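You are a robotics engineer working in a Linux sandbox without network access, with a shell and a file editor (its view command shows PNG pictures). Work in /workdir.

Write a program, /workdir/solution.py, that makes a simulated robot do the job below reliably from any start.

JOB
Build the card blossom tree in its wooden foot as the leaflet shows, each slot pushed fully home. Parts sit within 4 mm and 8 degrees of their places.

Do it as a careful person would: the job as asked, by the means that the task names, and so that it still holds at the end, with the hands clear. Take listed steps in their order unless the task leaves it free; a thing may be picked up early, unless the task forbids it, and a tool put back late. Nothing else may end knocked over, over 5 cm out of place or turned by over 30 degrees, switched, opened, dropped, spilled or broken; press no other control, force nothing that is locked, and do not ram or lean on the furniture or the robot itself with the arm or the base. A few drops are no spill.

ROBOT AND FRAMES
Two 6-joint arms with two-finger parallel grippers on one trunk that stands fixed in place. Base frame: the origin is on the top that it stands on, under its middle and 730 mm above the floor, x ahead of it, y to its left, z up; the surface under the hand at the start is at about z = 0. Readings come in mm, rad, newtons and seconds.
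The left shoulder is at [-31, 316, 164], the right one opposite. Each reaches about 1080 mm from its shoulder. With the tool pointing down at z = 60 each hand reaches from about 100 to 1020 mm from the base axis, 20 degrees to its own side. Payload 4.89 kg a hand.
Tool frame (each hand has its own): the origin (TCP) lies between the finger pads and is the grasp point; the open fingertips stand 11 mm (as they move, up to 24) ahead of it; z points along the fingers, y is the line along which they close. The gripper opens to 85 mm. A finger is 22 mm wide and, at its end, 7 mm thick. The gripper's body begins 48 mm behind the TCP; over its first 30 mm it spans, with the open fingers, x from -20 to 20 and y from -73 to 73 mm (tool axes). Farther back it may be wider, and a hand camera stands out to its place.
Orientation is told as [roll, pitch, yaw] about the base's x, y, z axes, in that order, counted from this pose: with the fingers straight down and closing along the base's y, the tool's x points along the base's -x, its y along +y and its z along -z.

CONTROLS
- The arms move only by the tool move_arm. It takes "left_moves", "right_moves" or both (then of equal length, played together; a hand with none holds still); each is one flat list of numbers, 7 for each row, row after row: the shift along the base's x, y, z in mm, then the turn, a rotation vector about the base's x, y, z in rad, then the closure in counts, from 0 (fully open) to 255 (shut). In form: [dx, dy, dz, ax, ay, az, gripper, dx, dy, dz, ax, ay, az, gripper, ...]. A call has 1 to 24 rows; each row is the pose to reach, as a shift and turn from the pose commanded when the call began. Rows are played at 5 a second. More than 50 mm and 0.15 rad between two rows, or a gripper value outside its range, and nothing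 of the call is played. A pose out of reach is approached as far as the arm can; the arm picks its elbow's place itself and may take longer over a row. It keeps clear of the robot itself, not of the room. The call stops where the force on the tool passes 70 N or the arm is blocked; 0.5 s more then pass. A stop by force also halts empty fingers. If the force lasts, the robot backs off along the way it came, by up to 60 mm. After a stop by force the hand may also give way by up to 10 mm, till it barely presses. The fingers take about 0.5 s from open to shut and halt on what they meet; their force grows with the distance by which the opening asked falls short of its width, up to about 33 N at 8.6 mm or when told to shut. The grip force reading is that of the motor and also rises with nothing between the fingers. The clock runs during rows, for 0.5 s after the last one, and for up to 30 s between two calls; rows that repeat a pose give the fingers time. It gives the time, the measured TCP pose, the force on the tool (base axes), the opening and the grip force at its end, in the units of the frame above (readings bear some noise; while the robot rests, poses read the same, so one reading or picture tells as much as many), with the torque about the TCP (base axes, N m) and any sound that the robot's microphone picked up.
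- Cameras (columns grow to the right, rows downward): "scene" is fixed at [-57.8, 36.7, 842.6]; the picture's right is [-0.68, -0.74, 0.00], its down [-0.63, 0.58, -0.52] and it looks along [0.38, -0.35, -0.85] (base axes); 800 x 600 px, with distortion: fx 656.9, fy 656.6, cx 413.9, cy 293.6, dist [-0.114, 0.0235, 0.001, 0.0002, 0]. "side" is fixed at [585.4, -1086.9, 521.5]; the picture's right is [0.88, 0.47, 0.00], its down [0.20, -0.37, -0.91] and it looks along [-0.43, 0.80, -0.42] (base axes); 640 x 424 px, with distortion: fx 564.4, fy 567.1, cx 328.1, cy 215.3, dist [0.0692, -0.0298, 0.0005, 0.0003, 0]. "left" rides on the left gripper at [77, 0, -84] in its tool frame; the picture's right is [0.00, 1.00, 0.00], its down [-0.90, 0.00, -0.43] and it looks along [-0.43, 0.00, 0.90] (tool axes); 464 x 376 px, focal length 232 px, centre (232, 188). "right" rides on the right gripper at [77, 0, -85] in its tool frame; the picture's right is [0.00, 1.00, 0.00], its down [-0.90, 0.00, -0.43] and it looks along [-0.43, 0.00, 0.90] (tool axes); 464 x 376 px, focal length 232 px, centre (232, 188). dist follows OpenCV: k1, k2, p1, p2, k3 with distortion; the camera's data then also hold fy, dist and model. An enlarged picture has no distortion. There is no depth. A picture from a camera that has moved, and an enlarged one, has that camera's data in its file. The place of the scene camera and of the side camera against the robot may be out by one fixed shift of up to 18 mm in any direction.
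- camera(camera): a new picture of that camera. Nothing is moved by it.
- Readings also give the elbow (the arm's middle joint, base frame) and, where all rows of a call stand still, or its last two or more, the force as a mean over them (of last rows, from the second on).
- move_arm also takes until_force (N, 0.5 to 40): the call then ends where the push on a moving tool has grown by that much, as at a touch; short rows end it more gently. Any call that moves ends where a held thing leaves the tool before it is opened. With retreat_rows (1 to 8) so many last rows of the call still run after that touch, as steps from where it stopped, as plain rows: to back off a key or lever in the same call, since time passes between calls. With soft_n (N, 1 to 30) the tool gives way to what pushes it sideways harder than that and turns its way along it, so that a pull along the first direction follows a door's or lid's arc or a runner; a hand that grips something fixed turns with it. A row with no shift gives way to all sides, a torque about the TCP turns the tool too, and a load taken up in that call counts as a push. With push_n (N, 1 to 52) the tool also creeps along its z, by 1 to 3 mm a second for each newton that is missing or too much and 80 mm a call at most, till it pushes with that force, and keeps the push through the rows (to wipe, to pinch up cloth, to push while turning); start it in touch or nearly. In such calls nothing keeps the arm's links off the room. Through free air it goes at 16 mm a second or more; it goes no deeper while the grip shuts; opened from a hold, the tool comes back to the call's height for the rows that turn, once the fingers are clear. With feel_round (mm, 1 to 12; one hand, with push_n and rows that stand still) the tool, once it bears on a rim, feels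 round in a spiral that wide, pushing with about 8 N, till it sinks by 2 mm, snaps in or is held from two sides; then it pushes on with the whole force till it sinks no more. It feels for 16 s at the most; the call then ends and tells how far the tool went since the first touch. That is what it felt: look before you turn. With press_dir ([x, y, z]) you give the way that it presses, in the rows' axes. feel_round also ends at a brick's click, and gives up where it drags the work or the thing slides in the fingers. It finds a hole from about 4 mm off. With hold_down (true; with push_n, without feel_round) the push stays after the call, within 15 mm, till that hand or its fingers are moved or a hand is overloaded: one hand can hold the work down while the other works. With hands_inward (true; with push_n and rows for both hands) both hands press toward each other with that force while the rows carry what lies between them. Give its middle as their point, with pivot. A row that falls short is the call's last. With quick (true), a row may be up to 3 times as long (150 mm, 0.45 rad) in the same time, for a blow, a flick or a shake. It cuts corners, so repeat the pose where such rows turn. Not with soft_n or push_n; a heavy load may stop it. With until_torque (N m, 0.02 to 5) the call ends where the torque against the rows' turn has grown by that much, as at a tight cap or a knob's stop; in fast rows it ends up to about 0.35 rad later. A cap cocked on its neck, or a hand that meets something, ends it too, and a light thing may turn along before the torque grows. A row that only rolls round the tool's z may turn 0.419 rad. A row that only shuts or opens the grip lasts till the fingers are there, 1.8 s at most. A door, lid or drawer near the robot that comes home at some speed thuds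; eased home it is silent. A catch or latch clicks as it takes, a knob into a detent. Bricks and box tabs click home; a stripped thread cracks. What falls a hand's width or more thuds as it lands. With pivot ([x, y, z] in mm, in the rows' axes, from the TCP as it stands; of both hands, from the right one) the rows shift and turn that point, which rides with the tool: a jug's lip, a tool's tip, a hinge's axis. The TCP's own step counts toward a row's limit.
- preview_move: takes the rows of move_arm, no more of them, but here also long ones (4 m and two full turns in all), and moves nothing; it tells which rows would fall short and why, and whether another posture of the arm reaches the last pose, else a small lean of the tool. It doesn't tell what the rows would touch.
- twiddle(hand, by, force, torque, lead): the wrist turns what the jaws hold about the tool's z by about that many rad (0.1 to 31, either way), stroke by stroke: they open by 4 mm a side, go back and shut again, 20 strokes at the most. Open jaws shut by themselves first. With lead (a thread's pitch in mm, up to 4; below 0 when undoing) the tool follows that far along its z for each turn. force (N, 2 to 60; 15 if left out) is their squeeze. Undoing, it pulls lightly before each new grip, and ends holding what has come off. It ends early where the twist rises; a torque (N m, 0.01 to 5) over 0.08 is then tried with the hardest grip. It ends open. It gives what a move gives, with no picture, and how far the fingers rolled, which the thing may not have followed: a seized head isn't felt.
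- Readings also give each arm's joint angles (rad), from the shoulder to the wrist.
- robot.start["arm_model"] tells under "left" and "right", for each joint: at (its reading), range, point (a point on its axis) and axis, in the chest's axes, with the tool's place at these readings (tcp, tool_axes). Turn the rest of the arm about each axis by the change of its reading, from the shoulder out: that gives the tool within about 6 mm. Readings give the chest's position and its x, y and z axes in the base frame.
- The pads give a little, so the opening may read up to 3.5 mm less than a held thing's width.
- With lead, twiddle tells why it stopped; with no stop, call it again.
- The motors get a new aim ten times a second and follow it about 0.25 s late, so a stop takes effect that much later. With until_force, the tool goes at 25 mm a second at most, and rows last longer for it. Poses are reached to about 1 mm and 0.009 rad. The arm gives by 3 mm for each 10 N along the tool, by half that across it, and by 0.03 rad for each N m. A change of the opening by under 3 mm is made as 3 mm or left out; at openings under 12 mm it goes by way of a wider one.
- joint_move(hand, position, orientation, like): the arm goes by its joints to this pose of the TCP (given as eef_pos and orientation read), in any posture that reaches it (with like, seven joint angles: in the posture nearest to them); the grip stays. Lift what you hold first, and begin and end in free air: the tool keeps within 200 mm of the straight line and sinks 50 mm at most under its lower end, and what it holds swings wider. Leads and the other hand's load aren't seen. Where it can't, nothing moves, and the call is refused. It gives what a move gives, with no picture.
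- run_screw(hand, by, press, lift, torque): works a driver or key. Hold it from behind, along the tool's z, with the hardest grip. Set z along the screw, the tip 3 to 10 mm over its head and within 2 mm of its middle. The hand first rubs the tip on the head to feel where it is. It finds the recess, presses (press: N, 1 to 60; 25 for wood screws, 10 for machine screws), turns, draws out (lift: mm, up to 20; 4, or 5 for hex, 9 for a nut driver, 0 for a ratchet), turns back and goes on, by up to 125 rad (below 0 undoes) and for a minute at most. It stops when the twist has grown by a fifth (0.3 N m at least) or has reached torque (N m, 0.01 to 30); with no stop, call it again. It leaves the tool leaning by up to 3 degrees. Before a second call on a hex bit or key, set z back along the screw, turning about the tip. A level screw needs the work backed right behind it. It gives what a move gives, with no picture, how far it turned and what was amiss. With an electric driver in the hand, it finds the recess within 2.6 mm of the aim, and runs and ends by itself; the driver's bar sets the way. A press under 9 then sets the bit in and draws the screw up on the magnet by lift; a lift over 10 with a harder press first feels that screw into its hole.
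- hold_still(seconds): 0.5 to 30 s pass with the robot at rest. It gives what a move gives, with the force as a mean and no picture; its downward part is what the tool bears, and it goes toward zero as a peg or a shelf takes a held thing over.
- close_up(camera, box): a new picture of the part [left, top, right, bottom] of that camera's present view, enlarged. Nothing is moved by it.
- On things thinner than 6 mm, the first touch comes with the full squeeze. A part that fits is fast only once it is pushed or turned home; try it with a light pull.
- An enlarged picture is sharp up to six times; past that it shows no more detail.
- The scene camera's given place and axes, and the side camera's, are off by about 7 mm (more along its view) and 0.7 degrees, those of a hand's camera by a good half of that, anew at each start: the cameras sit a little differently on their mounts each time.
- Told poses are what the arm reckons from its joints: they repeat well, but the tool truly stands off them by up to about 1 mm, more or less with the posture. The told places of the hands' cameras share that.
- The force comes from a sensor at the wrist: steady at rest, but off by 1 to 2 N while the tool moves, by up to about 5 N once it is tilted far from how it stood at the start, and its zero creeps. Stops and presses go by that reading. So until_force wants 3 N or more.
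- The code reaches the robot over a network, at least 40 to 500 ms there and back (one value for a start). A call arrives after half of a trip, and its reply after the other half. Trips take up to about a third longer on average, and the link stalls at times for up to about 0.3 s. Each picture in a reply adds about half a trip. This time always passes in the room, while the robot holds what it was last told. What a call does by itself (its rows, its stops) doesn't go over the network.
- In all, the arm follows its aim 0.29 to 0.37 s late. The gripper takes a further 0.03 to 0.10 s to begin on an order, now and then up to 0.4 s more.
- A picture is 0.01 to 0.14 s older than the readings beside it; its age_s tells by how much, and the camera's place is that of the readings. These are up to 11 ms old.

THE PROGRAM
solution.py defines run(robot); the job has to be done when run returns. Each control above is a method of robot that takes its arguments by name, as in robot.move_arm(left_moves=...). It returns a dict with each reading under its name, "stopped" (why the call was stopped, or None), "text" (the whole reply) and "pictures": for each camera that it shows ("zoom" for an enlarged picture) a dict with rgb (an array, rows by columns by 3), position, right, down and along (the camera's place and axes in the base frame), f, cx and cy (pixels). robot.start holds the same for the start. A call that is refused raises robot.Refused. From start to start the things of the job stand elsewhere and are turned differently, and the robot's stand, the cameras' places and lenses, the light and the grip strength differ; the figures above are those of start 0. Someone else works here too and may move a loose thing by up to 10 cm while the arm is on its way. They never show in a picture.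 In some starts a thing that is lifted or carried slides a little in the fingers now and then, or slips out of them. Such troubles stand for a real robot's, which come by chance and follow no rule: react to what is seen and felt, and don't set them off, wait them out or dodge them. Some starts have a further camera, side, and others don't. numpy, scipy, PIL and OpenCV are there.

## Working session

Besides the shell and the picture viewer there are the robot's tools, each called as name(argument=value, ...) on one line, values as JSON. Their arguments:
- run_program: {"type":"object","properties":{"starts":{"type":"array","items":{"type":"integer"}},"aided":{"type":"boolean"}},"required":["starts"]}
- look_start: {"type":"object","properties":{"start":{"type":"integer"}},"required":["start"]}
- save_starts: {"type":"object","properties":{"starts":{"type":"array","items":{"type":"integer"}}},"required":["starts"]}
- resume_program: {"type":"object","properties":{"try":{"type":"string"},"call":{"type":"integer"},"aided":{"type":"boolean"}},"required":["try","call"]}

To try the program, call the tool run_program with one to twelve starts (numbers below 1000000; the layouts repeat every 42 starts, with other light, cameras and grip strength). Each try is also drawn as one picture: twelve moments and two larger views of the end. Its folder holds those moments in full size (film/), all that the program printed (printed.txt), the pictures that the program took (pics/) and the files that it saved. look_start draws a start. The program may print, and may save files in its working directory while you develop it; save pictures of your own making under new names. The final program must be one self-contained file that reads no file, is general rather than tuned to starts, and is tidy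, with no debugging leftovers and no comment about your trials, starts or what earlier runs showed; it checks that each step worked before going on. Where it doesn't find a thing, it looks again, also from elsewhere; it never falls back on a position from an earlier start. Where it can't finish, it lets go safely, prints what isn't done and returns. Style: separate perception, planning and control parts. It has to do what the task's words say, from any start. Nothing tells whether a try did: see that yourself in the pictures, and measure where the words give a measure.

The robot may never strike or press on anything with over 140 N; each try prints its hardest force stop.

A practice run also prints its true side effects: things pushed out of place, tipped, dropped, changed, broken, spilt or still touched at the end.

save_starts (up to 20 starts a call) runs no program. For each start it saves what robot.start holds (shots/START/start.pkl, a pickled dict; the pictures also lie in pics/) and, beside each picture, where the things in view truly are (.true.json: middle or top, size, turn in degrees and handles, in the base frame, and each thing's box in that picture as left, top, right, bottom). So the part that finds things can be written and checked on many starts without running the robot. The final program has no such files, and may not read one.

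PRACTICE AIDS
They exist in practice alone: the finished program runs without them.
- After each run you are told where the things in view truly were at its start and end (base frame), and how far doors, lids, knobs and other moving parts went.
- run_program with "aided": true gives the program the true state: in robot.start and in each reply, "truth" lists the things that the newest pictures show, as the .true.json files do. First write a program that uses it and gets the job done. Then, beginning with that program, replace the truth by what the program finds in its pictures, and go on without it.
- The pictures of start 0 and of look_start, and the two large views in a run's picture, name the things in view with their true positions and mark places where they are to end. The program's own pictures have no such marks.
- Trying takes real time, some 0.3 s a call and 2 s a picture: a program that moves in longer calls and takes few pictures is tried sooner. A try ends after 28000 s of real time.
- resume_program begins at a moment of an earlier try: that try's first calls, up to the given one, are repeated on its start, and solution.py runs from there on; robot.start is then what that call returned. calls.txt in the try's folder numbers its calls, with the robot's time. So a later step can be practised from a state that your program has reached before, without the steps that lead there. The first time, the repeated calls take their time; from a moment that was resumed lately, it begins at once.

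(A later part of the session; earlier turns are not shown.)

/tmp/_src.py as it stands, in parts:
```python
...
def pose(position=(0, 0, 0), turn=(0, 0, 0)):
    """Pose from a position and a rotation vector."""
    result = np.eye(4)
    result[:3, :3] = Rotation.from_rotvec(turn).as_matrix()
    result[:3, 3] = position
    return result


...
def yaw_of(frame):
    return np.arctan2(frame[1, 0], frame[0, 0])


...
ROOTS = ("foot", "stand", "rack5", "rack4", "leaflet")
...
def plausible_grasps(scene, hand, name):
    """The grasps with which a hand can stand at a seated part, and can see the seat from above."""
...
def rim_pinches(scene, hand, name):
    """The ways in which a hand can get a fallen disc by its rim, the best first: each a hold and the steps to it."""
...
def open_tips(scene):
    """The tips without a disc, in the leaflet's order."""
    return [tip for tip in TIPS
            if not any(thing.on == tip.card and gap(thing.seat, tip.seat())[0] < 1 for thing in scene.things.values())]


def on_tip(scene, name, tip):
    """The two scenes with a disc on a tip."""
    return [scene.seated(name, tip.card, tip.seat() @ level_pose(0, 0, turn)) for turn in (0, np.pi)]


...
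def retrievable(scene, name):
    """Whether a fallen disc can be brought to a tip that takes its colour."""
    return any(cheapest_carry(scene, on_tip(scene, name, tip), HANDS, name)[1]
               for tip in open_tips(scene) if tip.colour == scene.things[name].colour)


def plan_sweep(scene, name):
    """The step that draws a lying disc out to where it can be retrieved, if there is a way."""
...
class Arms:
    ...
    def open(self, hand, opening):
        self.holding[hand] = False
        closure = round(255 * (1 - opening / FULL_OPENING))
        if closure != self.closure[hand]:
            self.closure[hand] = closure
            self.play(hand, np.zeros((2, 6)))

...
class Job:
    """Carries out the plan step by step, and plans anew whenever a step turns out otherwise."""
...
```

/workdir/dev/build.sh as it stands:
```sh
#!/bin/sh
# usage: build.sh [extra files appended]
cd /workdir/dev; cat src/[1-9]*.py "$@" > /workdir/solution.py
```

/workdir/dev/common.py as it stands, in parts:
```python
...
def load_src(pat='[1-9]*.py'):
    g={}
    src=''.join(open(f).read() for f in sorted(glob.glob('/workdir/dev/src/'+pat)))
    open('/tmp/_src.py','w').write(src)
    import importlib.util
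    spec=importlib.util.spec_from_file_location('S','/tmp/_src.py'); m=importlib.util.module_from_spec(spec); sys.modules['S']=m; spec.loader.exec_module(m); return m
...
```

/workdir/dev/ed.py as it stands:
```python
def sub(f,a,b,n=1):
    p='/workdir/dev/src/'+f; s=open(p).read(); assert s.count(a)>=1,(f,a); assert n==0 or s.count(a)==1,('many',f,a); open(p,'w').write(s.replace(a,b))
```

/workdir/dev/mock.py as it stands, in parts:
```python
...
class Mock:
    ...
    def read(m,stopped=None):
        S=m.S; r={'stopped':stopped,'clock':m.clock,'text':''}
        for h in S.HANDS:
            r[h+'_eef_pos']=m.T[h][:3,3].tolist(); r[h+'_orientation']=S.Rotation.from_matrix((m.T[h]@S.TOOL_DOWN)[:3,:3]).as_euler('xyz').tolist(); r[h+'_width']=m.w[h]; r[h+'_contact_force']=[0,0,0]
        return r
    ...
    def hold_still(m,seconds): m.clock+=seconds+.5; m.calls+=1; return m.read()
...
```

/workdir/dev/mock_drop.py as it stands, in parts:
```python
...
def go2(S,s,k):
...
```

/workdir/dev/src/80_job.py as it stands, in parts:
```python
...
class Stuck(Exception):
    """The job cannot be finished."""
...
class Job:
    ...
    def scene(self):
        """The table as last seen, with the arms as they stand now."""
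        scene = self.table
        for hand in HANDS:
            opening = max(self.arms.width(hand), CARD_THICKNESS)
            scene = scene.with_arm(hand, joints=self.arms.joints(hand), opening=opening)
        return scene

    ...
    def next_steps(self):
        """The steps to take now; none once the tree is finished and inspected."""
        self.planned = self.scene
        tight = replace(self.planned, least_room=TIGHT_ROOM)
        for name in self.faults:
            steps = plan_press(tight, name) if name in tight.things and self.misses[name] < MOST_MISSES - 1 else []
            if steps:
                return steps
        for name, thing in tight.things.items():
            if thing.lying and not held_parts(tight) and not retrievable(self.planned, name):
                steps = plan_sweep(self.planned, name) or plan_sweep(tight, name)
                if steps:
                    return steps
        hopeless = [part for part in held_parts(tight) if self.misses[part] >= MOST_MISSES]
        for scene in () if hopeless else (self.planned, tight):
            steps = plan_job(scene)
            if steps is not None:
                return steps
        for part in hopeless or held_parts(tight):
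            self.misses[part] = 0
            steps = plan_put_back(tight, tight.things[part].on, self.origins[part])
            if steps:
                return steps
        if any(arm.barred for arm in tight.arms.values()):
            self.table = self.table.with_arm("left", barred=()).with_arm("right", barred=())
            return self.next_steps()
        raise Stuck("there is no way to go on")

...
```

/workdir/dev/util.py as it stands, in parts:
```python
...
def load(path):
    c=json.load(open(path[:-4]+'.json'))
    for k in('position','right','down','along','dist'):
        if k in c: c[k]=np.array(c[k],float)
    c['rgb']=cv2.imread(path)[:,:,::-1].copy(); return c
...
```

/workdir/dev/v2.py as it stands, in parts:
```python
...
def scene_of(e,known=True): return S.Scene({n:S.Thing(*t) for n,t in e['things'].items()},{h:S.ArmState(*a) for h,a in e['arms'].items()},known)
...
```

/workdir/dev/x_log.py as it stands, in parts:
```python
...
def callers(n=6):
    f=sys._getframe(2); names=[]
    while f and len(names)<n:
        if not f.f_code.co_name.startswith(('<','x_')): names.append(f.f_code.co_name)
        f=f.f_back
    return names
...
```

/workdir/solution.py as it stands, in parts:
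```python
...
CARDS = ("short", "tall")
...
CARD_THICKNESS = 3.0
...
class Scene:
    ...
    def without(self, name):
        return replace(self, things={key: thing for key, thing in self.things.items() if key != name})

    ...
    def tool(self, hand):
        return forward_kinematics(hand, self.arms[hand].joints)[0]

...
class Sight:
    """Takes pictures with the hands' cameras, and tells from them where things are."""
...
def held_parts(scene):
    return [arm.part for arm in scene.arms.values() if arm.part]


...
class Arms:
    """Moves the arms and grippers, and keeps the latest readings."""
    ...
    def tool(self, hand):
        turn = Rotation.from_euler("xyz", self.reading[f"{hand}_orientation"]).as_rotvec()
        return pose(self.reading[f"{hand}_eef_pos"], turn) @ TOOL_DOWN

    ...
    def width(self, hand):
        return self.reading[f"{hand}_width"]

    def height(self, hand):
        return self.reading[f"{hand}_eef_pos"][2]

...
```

```bash
cd /workdir/dev; cat mock.py | head -70; cat py; cat mk_falls.py
```

```text
"""Kinematic stand-in for the robot with perfect sight: checks routes, row limits and clearances."""
from common import *
import numpy as np, types
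class Refused(Exception): pass
class Mock:
    Refused=Refused
    def __init__(m,S,s,change=None):
        m.S=S; m.sc,m.d=true_scene(S,s); m.T={h:m.sc.tool(h) for h in S.HANDS}; m.w={h:85. for h in S.HANDS}; m.clock=0; m.calls=0; m.pics=0; m.job=None; m.worst=np.full(3,99.); m.where=['']*3
        if change: m.sc=change(m.sc)
        m.start=m.read()
    def read(m,stopped=None):
        S=m.S; r={'stopped':stopped,'clock':m.clock,'text':''}
        for h in S.HANDS:
            r[h+'_eef_pos']=m.T[h][:3,3].tolist(); r[h+'_orientation']=S.Rotation.from_matrix((m.T[h]@S.TOOL_DOWN)[:3,:3]).as_euler('xyz').tolist(); r[h+'_width']=m.w[h]; r[h+'_contact_force']=[0,0,0]
        return r
    def preview_move(m,**k): m.calls+=1; m.clock+=.3; return {'text':'every row is in reach'}
    def hold_still(m,seconds): m.clock+=seconds+.5; m.calls+=1; return m.read()
    def move_arm(m,left_moves=None,right_moves=None,until_force=None):
        S=m.S; h='left' if left_moves else 'right'; rows=np.reshape(left_moves or right_moves,(-1,7)); m.calls+=1
        d=np.diff(np.r_[np.zeros((1,7)),rows],axis=0)
        if len(rows)>24 or np.linalg.norm(d[:,:3],axis=1).max()>50 or np.linalg.norm(d[:,3:6],axis=1).max()>0.15: raise Refused(f'row limit {np.linalg.norm(d[:,:3],axis=1).max()} {np.linalg.norm(d[:,3:6],axis=1).max()}')
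        T0=m.T[h]; Ts=[]
        for r in rows:
            T=S.pose(T0[:3,3]+r[:3],r[3:6]); T[:3,:3]=T[:3,:3]@T0[:3,:3]; Ts.append(T)
        q,ok=S.inverse_kinematics(h,Ts)
        by=[f.f_code.co_name for f,_ in __import__('traceback').walk_stack(None)][:6]
        if not ok.all() and m.calls>4: print('   ill-posed rows',h,q[~ok][0].round(2),by)
        if 'travel' in by:
            sc=m.job.scene
            if not sc.known: sc=S.replace(m.sc,arms=sc.arms)
            g=np.array(sc.clearances(h,q)).min(1)
            for i in range(3):
                if g[i]<m.worst[i]: m.worst[i]=g[i]; m.where[i]=h[0]+str(m.calls)
        m.T[h]=Ts[-1]; m.w[h]=max(85*(1-rows[-1,6]/255),2.5); m.clock+=len(rows)*0.2+0.7
        return m.read()
def perfect(S,m):
    class Sight:
        def __init__(s,r): s.calibrated=set()
        def picture(s,*a): m.pics+=1
        picture_of=picture
        def find_anywhere(s,scene,root,p): return scene.found_at(root,m.sc.things[root].pose) if not scene.known else scene
        def calibrate(s,scene,hand,p):
            s.calibrated.add(hand); print('calib',hand[0],len(p)); T=dict(scene.things)
            for r in S.RACKS:
                for i in range(S.RACKS[r]): n=f'disc {i+1} of {r}'; T[n]=S.replace(T[n],colour=m.sc.things[f'{r}.{i}'].colour)
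            return S.replace(scene,things=T)
        def glance(s,scene,hand): m.pics+=1; return scene
        def look(s,scene,hand,root): m.pics+=1; return types.SimpleNamespace(score=lambda g:0.7,things=scene.things,support=dict.fromkeys(scene.things,0.7))
        def held_pose(s,scene,v,part,root): return scene.pose_of(part)
        def badly_seated(s,scene,p): print('calib i',len(p)); return []
    S.Sight=Sight
    if not hasattr(S,'_init'): S._init=S.Job.__init__
    def init(self,r): S._init(self,r); m.job=self
    S.Job.__init__=init
def go(S,s,change=None,tag=''):
    import io,contextlib,traceback
    m=Mock(S,s,change); perfect(S,m); t=time.time(); o=io.StringIO()
    with contextlib.redirect_stdout(o):
        try: S.run(m)
        except Exception as e: print('EXC',traceback.format_exc()[-500:])
    L=o.getvalue().strip().split('\n')
    print(s,tag,'calls',m.calls,'clock',round(m.clock),'real',round(time.time()-t),m.worst.round(),*[l[6:].replace(' ','') for l in L if l.startswith('calib')],[l[-110:] for l in L if not l.startswith('calib') and 'is built' not in l][:4] or '',flush=True)
if __name__=='__main__':
    S=load_src()
    for s in map(int,sys.argv[1:]): go(S,s)
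#!/bin/bash
# runs stdin python with v2 preloaded
cd /workdir/dev; export OMP_NUM_THREADS=1 OPENBLAS_NUM_THREADS=1
(echo "import sys; sys.path.insert(0,'/workdir/dev'); from v2 import *"; cat) > /tmp/_s$$.py; python /tmp/_s$$.py "$@"
from common import *
import numpy as np
S=load_src(); out=[]
for s in map(int,sys.argv[2:]):
    sc,d=true_scene(S,s); sc=sc.with_arm('left',joints=S.REST).with_arm('right',joints=S.REST)
    steps=S.plan_job(sc) or S.plan_job(S.replace(sc,least_room=S.TIGHT_ROOM)); first=[i for i,st in enumerate(steps) if st.part not in S.CARDS and not isinstance(st,S.Drag)]
    rng=np.random.default_rng(s)
    for k in rng.choice(first[::2],6,replace=False):
        pick,place=steps[k],steps[k+1]; then=S.after(sc,steps[:k])
        a=then.things[pick.part].pose[:2,3]; b=(then.things[place.on].pose@place.seat)[:2,3]
        for _ in range(100):
            p=a+(b-a)*rng.random()+rng.normal(0,60,2); sp=np.array([[[*p,2,25]]])
            if then.thing_gaps(sp).min()>0 and S.sphere_gaps(sp,then.arm_spheres('right')).min()>0 and S.sphere_gaps(sp,S.MAST_SPHERES).min()>0: break
        then=then.seated(pick.part,None,S.level_pose(*p,rng.random()*6.28)@S.LYING)
        out.append((s,pick.part,dict(things={n:(t.kind,t.pose,t.on,t.colour,t.seat) for n,t in then.things.items()},arms={h:(a.joints,a.opening,a.part,a.hold) for h,a in then.arms.items()})))
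pickle.dump(out,open(sys.argv[1],'wb'))
```

```bash
cd /workdir/dev; cat > /tmp/why.py <<'E'
import sys; sys.path.insert(0,'/workdir/dev')
from mock_drop import *
S=load_src(); _ns=S.Job.next_steps
def ns(self):
    try: return _ns(self)
    except S.Stuck:
        sc=self.scene; pickle.dump(dict(things={n:(t.kind,t.pose,t.on,t.colour,t.seat) for n,t in sc.things.items()},arms={h:(a.joints,a.opening,a.part,a.hold) for h,a in sc.arms.items()}),open(f'/tmp/stuck_{sys.argv[1]}.pkl','wb')); raise
S.Job.next_steps=ns
go2(S,int(sys.argv[1]),0)
E
export OMP_NUM_THREADS=1 OPENBLAS_NUM_THREADS=1; python /tmp/why.py 3 2>/dev/null & python /tmp/why.py 6 2>/dev/null; wait
./py <<'E'
for s in (3,6):
    sc=scene_of(pickle.load(open(f'/tmp/stuck_{s}.pkl','rb')))
    name=[n for n,t in sc.things.items() if t.fallen][0]; t=sc.things[name]
    print(s,name,t.colour,t.lying,t.pose[:3,3].round(),round(np.degrees(S.yaw_of(t.pose))),{r:(sc.things[r].pose[:2,3].round().tolist(),round(np.degrees(S.yaw_of(sc.things[r].pose)))) for r in S.ROOTS[:4]})
    print(' tips',[(tp.card,tp.colour) for tp in S.open_tips(sc)])
    for room in (sc.least_room,S.TIGHT_ROOM):
        x=S.replace(sc,least_room=room)
        print(' pinches',[len(S.rim_pinches(x,h,name)) for h in S.HANDS],'plaus',[len(S.plausible_grasps(x,h,name)) for h in S.HANDS],'retr',S.retrievable(x,name))
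        for tip in S.open_tips(x):
            if tip.colour==t.colour: print('   tip',[[len(S.plausible_grasps(y,h,name)) for y in S.on_tip(x,name,tip)] for h in S.HANDS])
E
```

```text
6 0 calls 272 real 41 [23. 20. 52.] ['fell [ 402. -266.] 8', 'Stopping: there is no way to go on.', 'ite disc; a tip of the tall card lacks its white disc; a tip of the tall card lacks its yellow disc.']
3 0 calls 175 real 137 [22. 23. 55.] ['fell [ 210. -391.] 25', 'Stopping: there is no way to go on.', 'ite disc; a tip of the tall card lacks its white disc; a tip of the tall card lacks its yellow disc.']
3 disc 2 of rack4 pink True [ 210. -391.    2.] -61 {'foot': ([278.0, -303.0], 61), 'stand': ([326.0, -532.0], -101), 'rack5': ([269.0, -105.0], -66), 'rack4': ([378.0, 40.0], -92)}
 tips [('short', 'pink'), ('short', 'pink'), ('tall', 'pink'), ('tall', 'pink'), ('short', 'white'), ('short', 'white'), ('tall', 'white'), ('tall', 'white'), ('tall', 'yellow')]
 pinches [0, 0] plaus [0, 0] retr False
   tip [[12, 12], [0, 0]]
   tip [[26, 26], [26, 26]]
   tip [[20, 20], [14, 14]]
   tip [[20, 20], [16, 16]]
 pinches [0, 0] plaus [0, 0] retr False
   tip [[12, 12], [0, 0]]
   tip [[30, 30], [32, 32]]
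   tip [[22, 22], [18, 18]]
   tip [[25, 25], [18, 18]]
6 disc 4 of rack5 pink True [ 402. -266.    2.] -35 {'foot': ([327.0, -351.0], -53), 'stand': ([202.0, -663.0], -121), 'rack5': ([301.0, -200.0], -78), 'rack4': ([274.0, -58.0], -101)}
 tips [('tall', 'pink'), ('short', 'white'), ('short', 'white'), ('tall', 'white'), ('tall', 'white'), ('tall', 'yellow')]
 pinches [0, 0] plaus [0, 0] retr False
   tip [[14, 14], [4, 4]]
 pinches [0, 0] plaus [0, 0] retr False
   tip [[17, 17], [6, 6]]
```

```bash
cd /workdir/dev; python - <<'E'
from ed import sub
sub('80_job.py','''        for name, thing in tight.things.items():
            if thing.lying and not held_parts(tight) and not retrievable(self.planned, name):
                steps = plan_sweep(self.planned, name) or plan_sweep(tight, name)
                if steps:
                    return steps
''','''        for name, thing in tight.things.items():
            if thing.fallen and not held_parts(tight) and not retrievable(self.planned, name):
                steps = thing.lying and (plan_sweep(self.planned, name) or plan_sweep(tight, name))
                if steps:
                    return steps
                if not retrievable(tight, name):
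                    self.table = self.table.without(name)
                    return self.next_steps()
''')
E
cat > x_drop.py <<'E'


# ---------------- development: let discs fall on purpose ----------------
DROPS=[]; ARMED=[]; N_DROPS=3
_place=Job.place
def x_place(self,step):
    if step.part not in CARDS and step.part not in DROPS and len(DROPS)<N_DROPS: DROPS.append(step.part); ARMED.append(step.hand)
    _place(self,step)
    if len(DROPS)>=N_DROPS and all(p not in self.table.things or self.table.things[p].on in CARDS for p in DROPS): raise Stuck('enough')
Job.place=x_place
_send=Arms.send
def x_send(self,control,hand,rows,**o):
    if ARMED and ARMED[0]==hand and 'follow' in callers() and 'travel' in callers() and len(rows)>=7:
        ARMED.clear(); k=np.random.default_rng(int(abs(self.height(hand)*10))).integers(1,len(rows)-4); c=np.full(len(rows),255); c[k:k+3]=190
        print('  drop at',(self.tool(hand)[:3,3]+rows[k+2][:3]).round(),'call',self.robot.n)
        control(**{f'{hand}_moves':np.c_[rows,c].ravel().tolist()}); return self.robot.hold_still(seconds=1.)
    return _send(self,control,hand,rows,**o)
Arms.send=x_send
_grip=Arms.grip
def x_grip(self,hand,width=CARD_THICKNESS):
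    r=_grip(self,hand,width)
    if width>10: print('  pinch',round(self.width(hand),1))
    return r
Arms.grip=x_grip
_ly=Sight.fallen_pose
def x_ly(self,scene,hand,name):
    r=_ly(self,scene,hand,name); print('  fallen',hand[0],scene.things[name].pose[:3,3].round(),None if r is None else r[:3,3].round(1)); return r
Sight.fallen_pose=x_ly
_sweep=Job.sweep
def x_sweep(self,step): print('  sweep',step.hand[0],step.way.round(),'lean',round(np.degrees(np.arccos(-step.tool[2,2]))),'call',self.arms.robot.n); _sweep(self,step)
Job.sweep=x_sweep
Job.shortcomings=lambda self:[f'{p} {self.table.things[p].on if p in self.table.things else None}' for p in DROPS]
_print=print
def print(*a,**k):
    if not any(w in str(a[0]) for w in ('slipped','at call')): _print(*a,**k)
E
./build.sh x_log.py x_drop.py; python -c "import ast;ast.parse(open('/workdir/solution.py').read())"
```

```text
(no output)
```

run_program(starts=[1,2,7,8,9,13])

```text
start 1: the program ran to its end; ended at 2513 s after 1314 calls; force stops 0; side effects: none; picture: runs/035_start1/film.png
truly, at the start (base frame, mm): tree foot middle [304.0, -311.0, 16.0], turned 22.0 degrees; short trunk card middle [201.0, -545.0, 93.0], turned -87.0 degrees; tall trunk card middle [271.0, -540.0, 113.0], turned -87.0 degrees; blossom disc middle [241.0, -84.0, 35.0], turned -100.0 degrees; blossom disc middle [279.0, -91.0, 35.0], turned -100.0 degrees; blossom disc middle [316.0, -98.0, 35.0], turned -100.0 degrees; blossom disc middle [353.0, -105.0, 35.0], turned -100.0 degrees; blossom disc middle [391.0, -112.0, 35.0], turned -100.0 degrees; blossom disc middle [178.0, 36.0, 35.0], turned -77.0 degrees; blossom disc middle [215.0, 44.0, 35.0], turned -77.0 degrees; blossom disc middle [252.0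, 53.0, 35.0], turned -77.0 degrees; blossom disc middle [289.0, 61.0, 35.0], turned -77.0 degrees; leaflet middle [548.0, -108.0, 133.0], turned -89.0 degrees; middle post middle [375.0, 142.0, 72.0], turned 90.0 degrees; blossom rack middle [316.0, -98.0, 12.0], turned -100.0 degrees; trunk stand middle [235.0, -542.0, 15.0], turned -87.0 degrees
truly, at the end (base frame, mm): tree foot middle [304.0, -311.0, 16.0], turned 22.0 degrees; short trunk card middle [304.0, -311.0, 95.0], turned -67.0 degrees; tall trunk card middle [304.0, -311.0, 115.0], turned -158.0 degrees; blossom disc middle [206.0, -351.0, 137.0], turned -67.0 degrees; blossom disc middle [279.0, -91.0, 35.0], turned -100.0 degrees; blossom disc middle [316.0, -98.0, 35.0], turned -100.0 degrees; blossom disc middle [344.0, -408.0, 137.0], turned -157.0 degrees; blossom disc middle [391.0, -112.0, 35.0], turned -100.0 degrees; blossom disc middle [177.0, 35.0, 35.0], turned -77.0 degrees; blossom disc middle [241.0, -29.0, 25.0], turned -70.0 degrees; blossom disc middle [264.0, -214.0, 137.0], turned 22.0 degrees; blossom disc middle [288.0, 61.0, 35.0], turned -77.0 degrees
all 280
  fallen l [ 436. -403.    1.] None
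  fallen l [ 436. -403.    1.] None
  fallen r [ 436. -403.    1.] None
  fallen r [ 436. -403.    1.] None
Setback: the hand missed disc 4 of rack5.
  fallen l [ 418. -412.    1.] [ 418.5 -410.4    1.5]
  pinch 50.0
Setback: the hand missed disc 4 of rack5.
  fallen l [187. -89.   2.] [187.5 -89.    1.5]
  pinch 50.0
  drop at [271. -17. 248.] call 528
  held disc 3 of rack4 [ -2.   -0.2   0.6  -0.  -24.6   0. ]
Setback: disc 3 of rack4 did not go into its slot.
  drop at [ 264. -154.  306.] call 650
Setback: the hand missed disc 2 of rack4.
  fallen l [242. -29.  25.] None
  fallen l [242. -29.  25.] None
  fallen r [242. -29.  25.] None
  fallen r [242. -29.  25.] None
  fallen l [242. -29.  25.] None
  fallen l [242. -29.  25.] None
  fallen r [242. -29.  25.] None
  fallen r [242. -29.  25.] None
Setback: the hand missed disc 2 of rack4.
  fallen l [242. -30.  25.] None
  fallen l [242. -30.  25.] None
  fallen r [242. -30.  25.] None
  fallen r [242. -30.  25.] None
  fallen l [242. -29.  25.] None
  fallen l [242. -29.  25.] None
  fallen r [242. -29.  25.] None
  fallen r [242. -29.  25.] None
Setback: the hand missed disc 2 of rack4.
  fallen l [242. -29.  25.] None
  fallen l [242. -29.  25.] None
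  fallen r [242. -29.  25.] None
  fallen r [242. -29.  25.] None
  fallen l [242. -29.  25.] None
  fallen l [242. -29.  25.] None
  fallen r [242. -29.  25.] None
  fallen r [242. -29.  25.] None
Setback: the hand missed disc 2 of rack4.
  fallen l [242. -29.  25.] None
  fallen l [242. -29.  25.] None
  fallen r [242. -29.  25.] None
  fallen r [242. -29.  25.] None
  fallen l [245. -34.  25.] None
  fallen l [245. -34.  25.] None
  fallen r [245. -34.  25.] None
  fallen r [245. -34.  25.] None
  fallen l [242. -29.  25.] None
  fallen l [242. -29.  25.] None
  fallen r [242. -29.  25.] None
  fallen r [242. -29.  25.] None
Setback: the hand missed disc 2 of rack4.
  fallen l [242. -29.  25.] None
  fallen l [242. -29.  25.] None
  fallen r [242. -29.  25.] None
  fallen r [242. -29.  25.] None
  fallen l [242. -29.  25.] None
  fallen l [242. -29.  25.] None
  fallen r [242. -29.  25.] None
  fallen r [242. -29.  25.] None
Setback: the hand missed disc 2 of rack4.
Stopping: enough.
Not done: disc 4 of rack5 short; disc 3 of rack4 short; disc 2 of rack4 None.
l-0.1/0.7 r0.3/0.7 r-4.2 [3 views ['disc 4 of rack5']] r-0.2/0.7 [3 views []] l12.2* l0.5/0.7 l-0.5
min score 0.14 calls 1314 real 3341 clock 2513.1

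start 2: the program ran to its end; ended at 1868 s after 886 calls; force stops 0; side effects: none; picture: runs/035_start2/film.png
truly, at the start (base frame, mm): tree foot middle [205.0, -332.0, 16.0], turned -21.0 degrees; short trunk card middle [279.0, -546.0, 93.0], turned -90.0 degrees; tall trunk card middle [349.0, -545.0, 113.0], turned -90.0 degrees; blossom disc middle [74.0, -174.0, 35.0], turned -74.0 degrees; blossom disc middle [110.0, -164.0, 35.0], turned -74.0 degrees; blossom disc middle [147.0, -154.0, 35.0], turned -74.0 degrees; blossom disc middle [184.0, -143.0, 35.0], turned -74.0 degrees; blossom disc middle [220.0, -133.0, 35.0], turned -74.0 degrees; blossom disc middle [296.0, -92.0, 35.0], turned -78.0 degrees; blossom disc middle [333.0, -84.0, 35.0], turned -78.0 degrees; blossom disc middle [370.0, -76.0, 35.0], turned -78.0 degrees; blossom disc middle [407.0, -68.0, 35.0], turned -78.0 degrees; leaflet middle [508.0, -371.0, 133.0], turned -84.0 degrees; blossom rack middle [351.0, -80.0, 12.0], turned -78.0 degrees; middle post middle [325.0, 93.0, 72.0], turned 90.0 degrees; brass collar middle [320.0, 163.0, 8.0], turned 90.0 degrees
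truly, at the end (base frame, mm): tree foot middle [221.0, -295.0, 16.0], turned -1.0 degrees; short trunk card middle [221.0, -295.0, 95.0], turned -1.0 degrees; tall trunk card middle [221.0, -295.0, 115.0], turned -91.0 degrees; blossom disc middle [116.0, -293.0, 137.0], turned 89.0 degrees; blossom disc middle [110.0, -164.0, 35.0], turned -74.0 degrees; blossom disc middle [146.0, -154.0, 35.0], turned -74.0 degrees; blossom disc middle [202.0, -167.0, 25.0], turned -94.0 degrees; blossom disc middle [219.0, -133.0, 35.0], turned -74.0 degrees; blossom disc middle [295.0, -92.0, 35.0], turned -78.0 degrees; blossom disc middle [341.0, -249.0, 25.0], turned 60.0 degrees; blossom disc middle [326.0, -296.0, 137.0], turned -91.0 degrees; blossom disc middle [407.0, -68.0, 35.0], turned -78.0 degrees
  drop at [ 375. -116.  230.] call 210
  held disc 2 of rack4 [-0.2 -0.   0.8 -0.  11.1 -0. ]
Setback: disc 2 of rack4 did not go into its slot.
  drop at [ 295. -156.  244.] call 297
Setback: the hand missed disc 3 of rack4.
  fallen l [ 265. -478.   25.] [ 264.7 -477.3   24.8]
  drop at [ 150. -224.  282.] call 363
Setback: the hand missed disc 4 of rack5.
  fallen l [145. 264.  25.] None
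  fallen l [145. 264.  25.] None
  fallen r [145. 264.  25.] None
  fallen r [145. 264.  25.] None
Setback: the hand missed disc 4 of rack5.
  fallen l [145. 264.  25.] None
  fallen l [145. 264.  25.] None
  fallen r [145. 264.  25.] None
  fallen r [145. 264.  25.] None
Setback: the hand missed disc 4 of rack5.
Setback: the hand missed disc 4 of rack5.
  fallen l [145. 264.  25.] None
  fallen l [145. 264.  25.] None
  fallen r [145. 264.  25.] None
  fallen r [145. 264.  25.] None
Setback: the hand missed disc 4 of rack5.
  fallen l [145. 264.  25.] None
  fallen l [145. 264.  25.] None
  fallen r [145. 264.  25.] None
  fallen r [145. 264.  25.] None
Setback: the hand missed disc 4 of rack5.
  held disc 3 of rack4 [  0.7  -0.1   0.9  -0.1 -33.2   0. ]
Setback: disc 3 of rack4 did not go into its slot.
Stopping: there is no way to go on.
Not done: disc 2 of rack4 short; disc 3 of rack4 None; disc 4 of rack5 None.
l0.3/0.6 drag:foot r-0.1/0.7 l12.1* l-0.5/0.6 l-0.4/0.7 l11.5*
min score 0.51 calls 886 real 2873 clock 1867.9

start 7: the program ran to its end; ended at 1018 s after 562 calls; force stops 0; side effects: none; picture: runs/035_start7/film.png
truly, at the start (base frame, mm): tree foot middle [352.0, -270.0, 16.0], turned 101.0 degrees; short trunk card middle [289.0, -503.0, 93.0], turned -62.0 degrees; tall trunk card middle [351.0, -470.0, 113.0], turned -62.0 degrees; blossom disc middle [159.0, -116.0, 35.0], turned -100.0 degrees; blossom disc middle [196.0, -123.0, 35.0], turned -100.0 degrees; blossom disc middle [234.0, -130.0, 35.0], turned -100.0 degrees; blossom disc middle [271.0, -137.0, 35.0], turned -100.0 degrees; blossom disc middle [309.0, -143.0, 35.0], turned -100.0 degrees; blossom disc middle [276.0, -11.0, 35.0], turned -56.0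 degrees; blossom disc middle [307.0, 11.0, 35.0], turned -56.0 degrees; blossom disc middle [338.0, 32.0, 35.0], turned -56.0 degrees; blossom disc middle [370.0, 54.0, 35.0], turned -56.0 degrees; trunk stand middle [319.0, -487.0, 15.0], turned -62.0 degrees; middle post middle [375.0, 143.0, 72.0], turned 90.0 degrees; blossom rack middle [323.0, 22.0, 12.0], turned -56.0 degrees; leaflet middle [564.0, -312.0, 133.0], turned -91.0 degrees
truly, at the end (base frame, mm): tree foot middle [352.0, -270.0, 16.0], turned 101.0 degrees; short trunk card middle [352.0, -270.0, 95.0], turned -79.0 degrees; tall trunk card middle [352.0, -270.0, 115.0], turned -169.0 degrees; blossom disc middle [249.0, -291.0, 137.0], turned 101.0 degrees; blossom disc middle [198.0, -123.0, 35.0], turned -100.0 degrees; blossom disc middle [235.0, -130.0, 35.0], turned -100.0 degrees; blossom disc middle [273.0, -137.0, 35.0], turned -100.0 degrees; blossom disc middle [310.0, -143.0, 35.0], turned -100.0 degrees; blossom disc middle [277.0, -10.0, 35.0], turned -55.0 degrees; blossom disc middle [331.0, -167.0, 137.0], turned 12.0 degrees; blossom disc middle [372.0, -373.0, 137.0], turned -169.0 degrees; blossom disc middle [371.0, 54.0, 35.0], turned -55.0 degrees
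  drop at [ 391. -320.  270.] call 180
Setback: the hand missed disc 3 of rack4.
  fallen l [ 440. -214.    2.] [ 438.9 -213.1    1.5]
  sweep l [-23.  55.   0.] lean 20 call 223
  fallen l [ 416. -158.    2.] [ 419.  -165.1    1.5]
  pinch 50.0
  drop at [320. -93. 285.] call 330
Setback: the hand missed disc 2 of rack4.
  fallen l [324. -79.   2.] [323.8 -78.5   1.5]
  pinch 50.0
  drop at [ 197. -201.  265.] call 455
Setback: the hand missed disc 5 of rack5.
  fallen l [ 217. -201.    1.] [ 216.7 -200.7    1.5]
  pinch 50.0
Stopping: enough.
Not done: disc 3 of rack4 short; disc 2 of rack4 short; disc 5 of rack5 tall.
l0.1/0.6 r0.2/0.7 r-1.2/0.7 r-1.5/0.8 l-0.2
min score 0.62 calls 562 real 1391 clock 1017.5

start 8: the program ran to its end; ended at 978 s after 429 calls; force stops 0; side effects: none; picture: runs/035_start8/film.png
truly, at the start (base frame, mm): tree foot middle [241.0, -356.0, 16.0], turned 25.0 degrees; short trunk card middle [345.0, -622.0, 93.0], turned -82.0 degrees; tall trunk card middle [414.0, -611.0, 113.0], turned -82.0 degrees; blossom disc middle [236.0, -137.0, 35.0], turned -116.0 degrees; blossom disc middle [270.0, -154.0, 35.0], turned -116.0 degrees; blossom disc middle [304.0, -171.0, 35.0], turned -116.0 degrees; blossom disc middle [338.0, -187.0, 35.0], turned -116.0 degrees; blossom disc middle [373.0, -204.0, 35.0], turned -116.0 degrees; blossom disc middle [275.0, -5.0, 35.0], turned -106.0 degrees; blossom disc middle [312.0, -16.0, 35.0], turned -106.0 degrees; blossom disc middle [349.0, -26.0, 35.0], turned -106.0 degrees; blossom disc middle [385.0, -36.0, 35.0], turned -106.0 degrees; leaflet middle [577.0, -175.0, 133.0], turned -85.0 degrees; middle post middle [375.0, 93.0, 72.0], turned 90.0 degrees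; blossom rack middle [330.0, -21.0, 12.0], turned -106.0 degrees; blossom rack middle [304.0, -171.0, 12.0], turned -116.0 degrees
truly, at the end (base frame, mm): tree foot middle [277.0, -339.0, 16.0], turned 45.0 degrees; short trunk card middle [277.0, -339.0, 95.0], turned -45.0 degrees; tall trunk card middle [277.0, -339.0, 115.0], turned -135.0 degrees; blossom disc middle [236.0, -137.0, 35.0], turned -116.0 degrees; blossom disc middle [270.0, -154.0, 35.0], turned -116.0 degrees; blossom disc middle [304.0, -171.0, 35.0], turned -116.0 degrees; blossom disc middle [338.0, -187.0, 35.0], turned -116.0 degrees; blossom disc middle [373.0, -204.0, 35.0], turned -116.0 degrees; blossom disc middle [276.0, -6.0, 35.0], turned -105.0 degrees; blossom disc middle [351.0, -413.0, 137.0], turned -135.0 degrees; blossom disc middle [257.0, -210.0, 25.0], turned 43.0 degrees; blossom disc middle [386.0, -36.0, 35.0], turned -105.0 degrees
  drop at [ 360. -205.  267.] call 192
Setback: the hand missed disc 3 of rack4.
  fallen l [ 452. -127.    2.] [ 451.  -126.8    1.5]
  pinch 50.0
  drop at [ 280. -190.  282.] call 310
Setback: the hand missed disc 2 of rack4.
  fallen l [ 328. -120.   25.] None
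  fallen l [ 328. -120.   25.] None
  fallen r [ 328. -120.   25.] None
  fallen r [ 328. -120.   25.] [ 329.3 -119.6   24.8]
  held disc 2 of rack4 [ -0.   -0.1   1.6  -0.  -56.8   0. ]
Setback: disc 2 of rack4 did not go into its slot.
Stopping: there is no way to go on.
Not done: disc 3 of rack4 short; disc 2 of rack4 left.
r0.2/0.7 drag:foot l-0.4/0.7 l-0.8/0.7 l12.0*
min score 0.4 calls 429 real 1256 clock 977.3

start 9: the program ran to its end; ended at 3245 s after 1845 calls; force stops 0; side effects: none; picture: runs/035_start9/film.png
truly, at the start (base frame, mm): tree foot middle [332.0, -148.0, 16.0], turned -17.0 degrees; short trunk card middle [307.0, -472.0, 93.0], turned -87.0 degrees; tall trunk card middle [377.0, -469.0, 113.0], turned -87.0 degrees; blossom disc middle [115.0, 28.0, 35.0], turned -91.0 degrees; blossom disc middle [153.0, 27.0, 35.0], turned -91.0 degrees; blossom disc middle [191.0, 27.0, 35.0], turned -91.0 degrees; blossom disc middle [229.0, 26.0, 35.0], turned -91.0 degrees; blossom disc middle [267.0, 25.0, 35.0], turned -91.0 degrees; blossom disc middle [283.0, 163.0, 35.0], turned -97.0 degrees; blossom disc middle [321.0, 159.0, 35.0], turned -97.0 degrees; blossom disc middle [358.0, 154.0, 35.0], turned -97.0 degrees; blossom disc middle [396.0, 150.0, 35.0], turned -97.0 degrees; middle post middle [375.0, 243.0, 72.0], turned 90.0 degrees; leaflet middle [564.0, -24.0, 133.0], turned -94.0 degrees; blossom rack middle [340.0, 157.0, 12.0], turned -97.0 degrees; brass collar middle [370.0, 313.0, 8.0], turned 90.0 degrees
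truly, at the end (base frame, mm): tree foot middle [332.0, -148.0, 16.0], turned -17.0 degrees; short trunk card middle [332.0, -148.0, 95.0], turned 73.0 degrees; tall trunk card middle [332.0, -148.0, 115.0], turned 163.0 degrees; blossom disc middle [303.0, -249.0, 137.0], turned 164.0 degrees; blossom disc middle [153.0, 27.0, 35.0], turned -91.0 degrees; blossom disc middle [191.0, 27.0, 35.0], turned -91.0 degrees; blossom disc middle [279.0, -88.0, 22.0], turned -119.0 degrees; blossom disc middle [267.0, 25.0, 35.0], turned -91.0 degrees; blossom disc middle [285.0, 163.0, 35.0], turned -96.0 degrees; blossom disc middle [362.0, -48.0, 137.0], turned 164.0 degrees; blossom disc middle [399.0, 97.0, 14.0], turned -115.0 degrees; blossom disc middle [398.0, 151.0, 35.0], turned -96.0 degrees
  99.   1.] None
  fallen r [402.  99.   1.] None
  fallen l [200. 326.   2.] None
  fallen l [200. 326.   2.] None
  fallen r [200. 326.   2.] None
  fallen r [200. 326.   2.] None
Setback: the hand missed disc 3 of rack4.
  drop at [ 299. -118.  298.] call 1098
Setback: the hand missed disc 4 of rack5.
  fallen l [401. 100.   2.] None
  fallen l [401. 100.   2.] None
  fallen r [401. 100.   2.] None
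  fallen r [401. 100.   2.] None
  fallen l [401.  99.   1.] None
  fallen l [401.  99.   1.] None
  fallen r [401.  99.   1.] None
  fallen r [401.  99.   1.] None
  fallen r [ 316. -861.   25.] None
  fallen r [ 316. -861.   25.] None
  fallen l [200. 327.   2.] None
  fallen l [200. 327.   2.] None
  fallen r [200. 327.   2.] None
  fallen r [200. 327.   2.] None
Setback: the hand missed disc 4 of rack5.
  fallen l [401.  99.   1.] None
  fallen l [401.  99.   1.] None
  fallen r [401.  99.   1.] None
  fallen r [401.  99.   1.] None
  fallen l [401. 100.   1.] None
  fallen l [401. 100.   1.] None
  fallen r [401. 100.   1.] None
  fallen r [401. 100.   1.] None
  fallen r [ 316. -805.   25.] None
  fallen r [ 316. -805.   25.] None
  fallen l [200. 327.   2.] None
  fallen l [200. 327.   2.] None
  fallen r [200. 327.   2.] None
  fallen r [200. 327.   2.] None
Setback: the hand missed disc 4 of rack5.
  fallen l [401.  99.   2.] None
  fallen l [401.  99.   2.] None
  fallen r [401.  99.   2.] None
  fallen r [401.  99.   2.] None
  fallen l [402. 100.   1.] None
  fallen l [402. 100.   1.] None
  fallen r [402. 100.   1.] None
  fallen r [402. 100.   1.] None
Setback: the hand missed disc 4 of rack5.
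  fallen l [401.  99.   2.] None
  fallen l [401.  99.   2.] None
  fallen r [401.  99.   2.] None
  fallen r [401.  99.   2.] None
  fallen l [401. 100.   2.] None
  fallen l [401. 100.   2.] None
  fallen r [401. 100.   2.] None
  fallen r [401. 100.   2.] None
  fallen r [ 316. -861.   25.] None
  fallen r [ 316. -861.   25.] None
Setback: the hand missed disc 4 of rack5.
  fallen l [401.  99.   1.] None
  fallen l [401.  99.   1.] None
  fallen r [401.  99.   1.] None
  fallen r [401.  99.   1.] None
  fallen l [401. 100.   2.] None
  fallen l [401. 100.   2.] None
  fallen r [401. 100.   2.] None
  fallen r [401. 100.   2.] None
Setback: the hand missed disc 4 of rack5.
Stopping: enough.
Not done: disc 2 of rack4 short; disc 3 of rack4 None; disc 4 of rack5 None.
l0.1/0.7 r18.9* r0.5/0.7 r-1.4/0.7 r-0.6
min score 0.6 calls 1845 real 4241 clock 3245.1

start 13: the program ran to its end; ended at 1233 s after 593 calls; force stops 0; side effects: none; picture: runs/035_start13/film.png
truly, at the start (base frame, mm): tree foot middle [165.0, -227.0, 16.0], turned 88.0 degrees; short trunk card middle [307.0, -352.0, 93.0], turned -92.0 degrees; tall trunk card middle [378.0, -355.0, 113.0], turned -92.0 degrees; blossom disc middle [153.0, 4.0, 35.0], turned -102.0 degrees; blossom disc middle [191.0, -5.0, 35.0], turned -102.0 degrees; blossom disc middle [228.0, -13.0, 35.0], turned -102.0 degrees; blossom disc middle [265.0, -21.0, 35.0], turned -102.0 degrees; blossom disc middle [302.0, -29.0, 35.0], turned -102.0 degrees; blossom disc middle [268.0, 140.0, 35.0], turned -82.0 degrees; blossom disc middle [306.0, 146.0, 35.0], turned -82.0 degrees; blossom disc middle [343.0, 151.0, 35.0], turned -82.0 degrees; blossom disc middle [381.0, 157.0, 35.0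], turned -82.0 degrees; leaflet middle [554.0, -155.0, 133.0], turned -99.0 degrees; trunk stand middle [341.0, -354.0, 15.0], turned -92.0 degrees; middle post middle [375.0, 243.0, 72.0], turned 90.0 degrees; blossom rack middle [324.0, 149.0, 12.0], turned -82.0 degrees
truly, at the end (base frame, mm): tree foot middle [180.0, -195.0, 16.0], turned 68.0 degrees; short trunk card middle [180.0, -195.0, 95.0], turned -22.0 degrees; tall trunk card middle [180.0, -195.0, 115.0], turned 67.0 degrees; blossom disc middle [221.0, -99.0, 137.0], turned -22.0 degrees; blossom disc middle [191.0, -5.0, 35.0], turned -102.0 degrees; blossom disc middle [228.0, -13.0, 35.0], turned -102.0 degrees; blossom disc middle [265.0, -21.0, 35.0], turned -102.0 degrees; blossom disc middle [303.0, -29.0, 35.0], turned -102.0 degrees; blossom disc middle [270.0, 140.0, 35.0], turned -81.0 degrees; blossom disc middle [83.0, -156.0, 137.0], turned -113.0 degrees; blossom disc middle [277.0, -235.0, 137.0], turned 68.0 degrees; blossom disc middle [383.0, 158.0, 35.0], turned -81.0 degrees
  drop at [357. -21. 282.] call 175
Setback: the hand missed disc 3 of rack4.
  fallen l [389.  -2.   2.] [389.2  -2.4   1.5]
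  pinch 49.9
  drop at [305.  91. 234.] call 314
  held disc 2 of rack4 [ -1.9   0.1   0.7   0.1 -18.5   0. ]
Setback: disc 2 of rack4 did not go into its slot.
Setback: the foot has moved.
  drop at [172. -40. 244.] call 434
Setback: the hand missed disc 5 of rack5.
  fallen l [182. -79.   2.] [182.3 -78.4   1.5]
  sweep l [-60.   0.   0.] lean 20 call 481
  fallen l [122. -78.   2.] None
  fallen l [122. -78.   2.] [134.2 -80.9   1.5]
  pinch 49.9
Setback: the left arm was stopped: stopped in row 8 (left hand): the held thing left the tool; the commanded pose is now the measured one.
  pinch 49.9
Stopping: enough.
Not done: disc 3 of rack4 short; disc 2 of rack4 short; disc 5 of rack5 tall.
l0.3/0.7 l-0.1**/0.7 l-1.6/0.7 l12.1* l0.9/0.7 r0.5
min score 0.6 calls 593 real 1917 clock 1232.9
```

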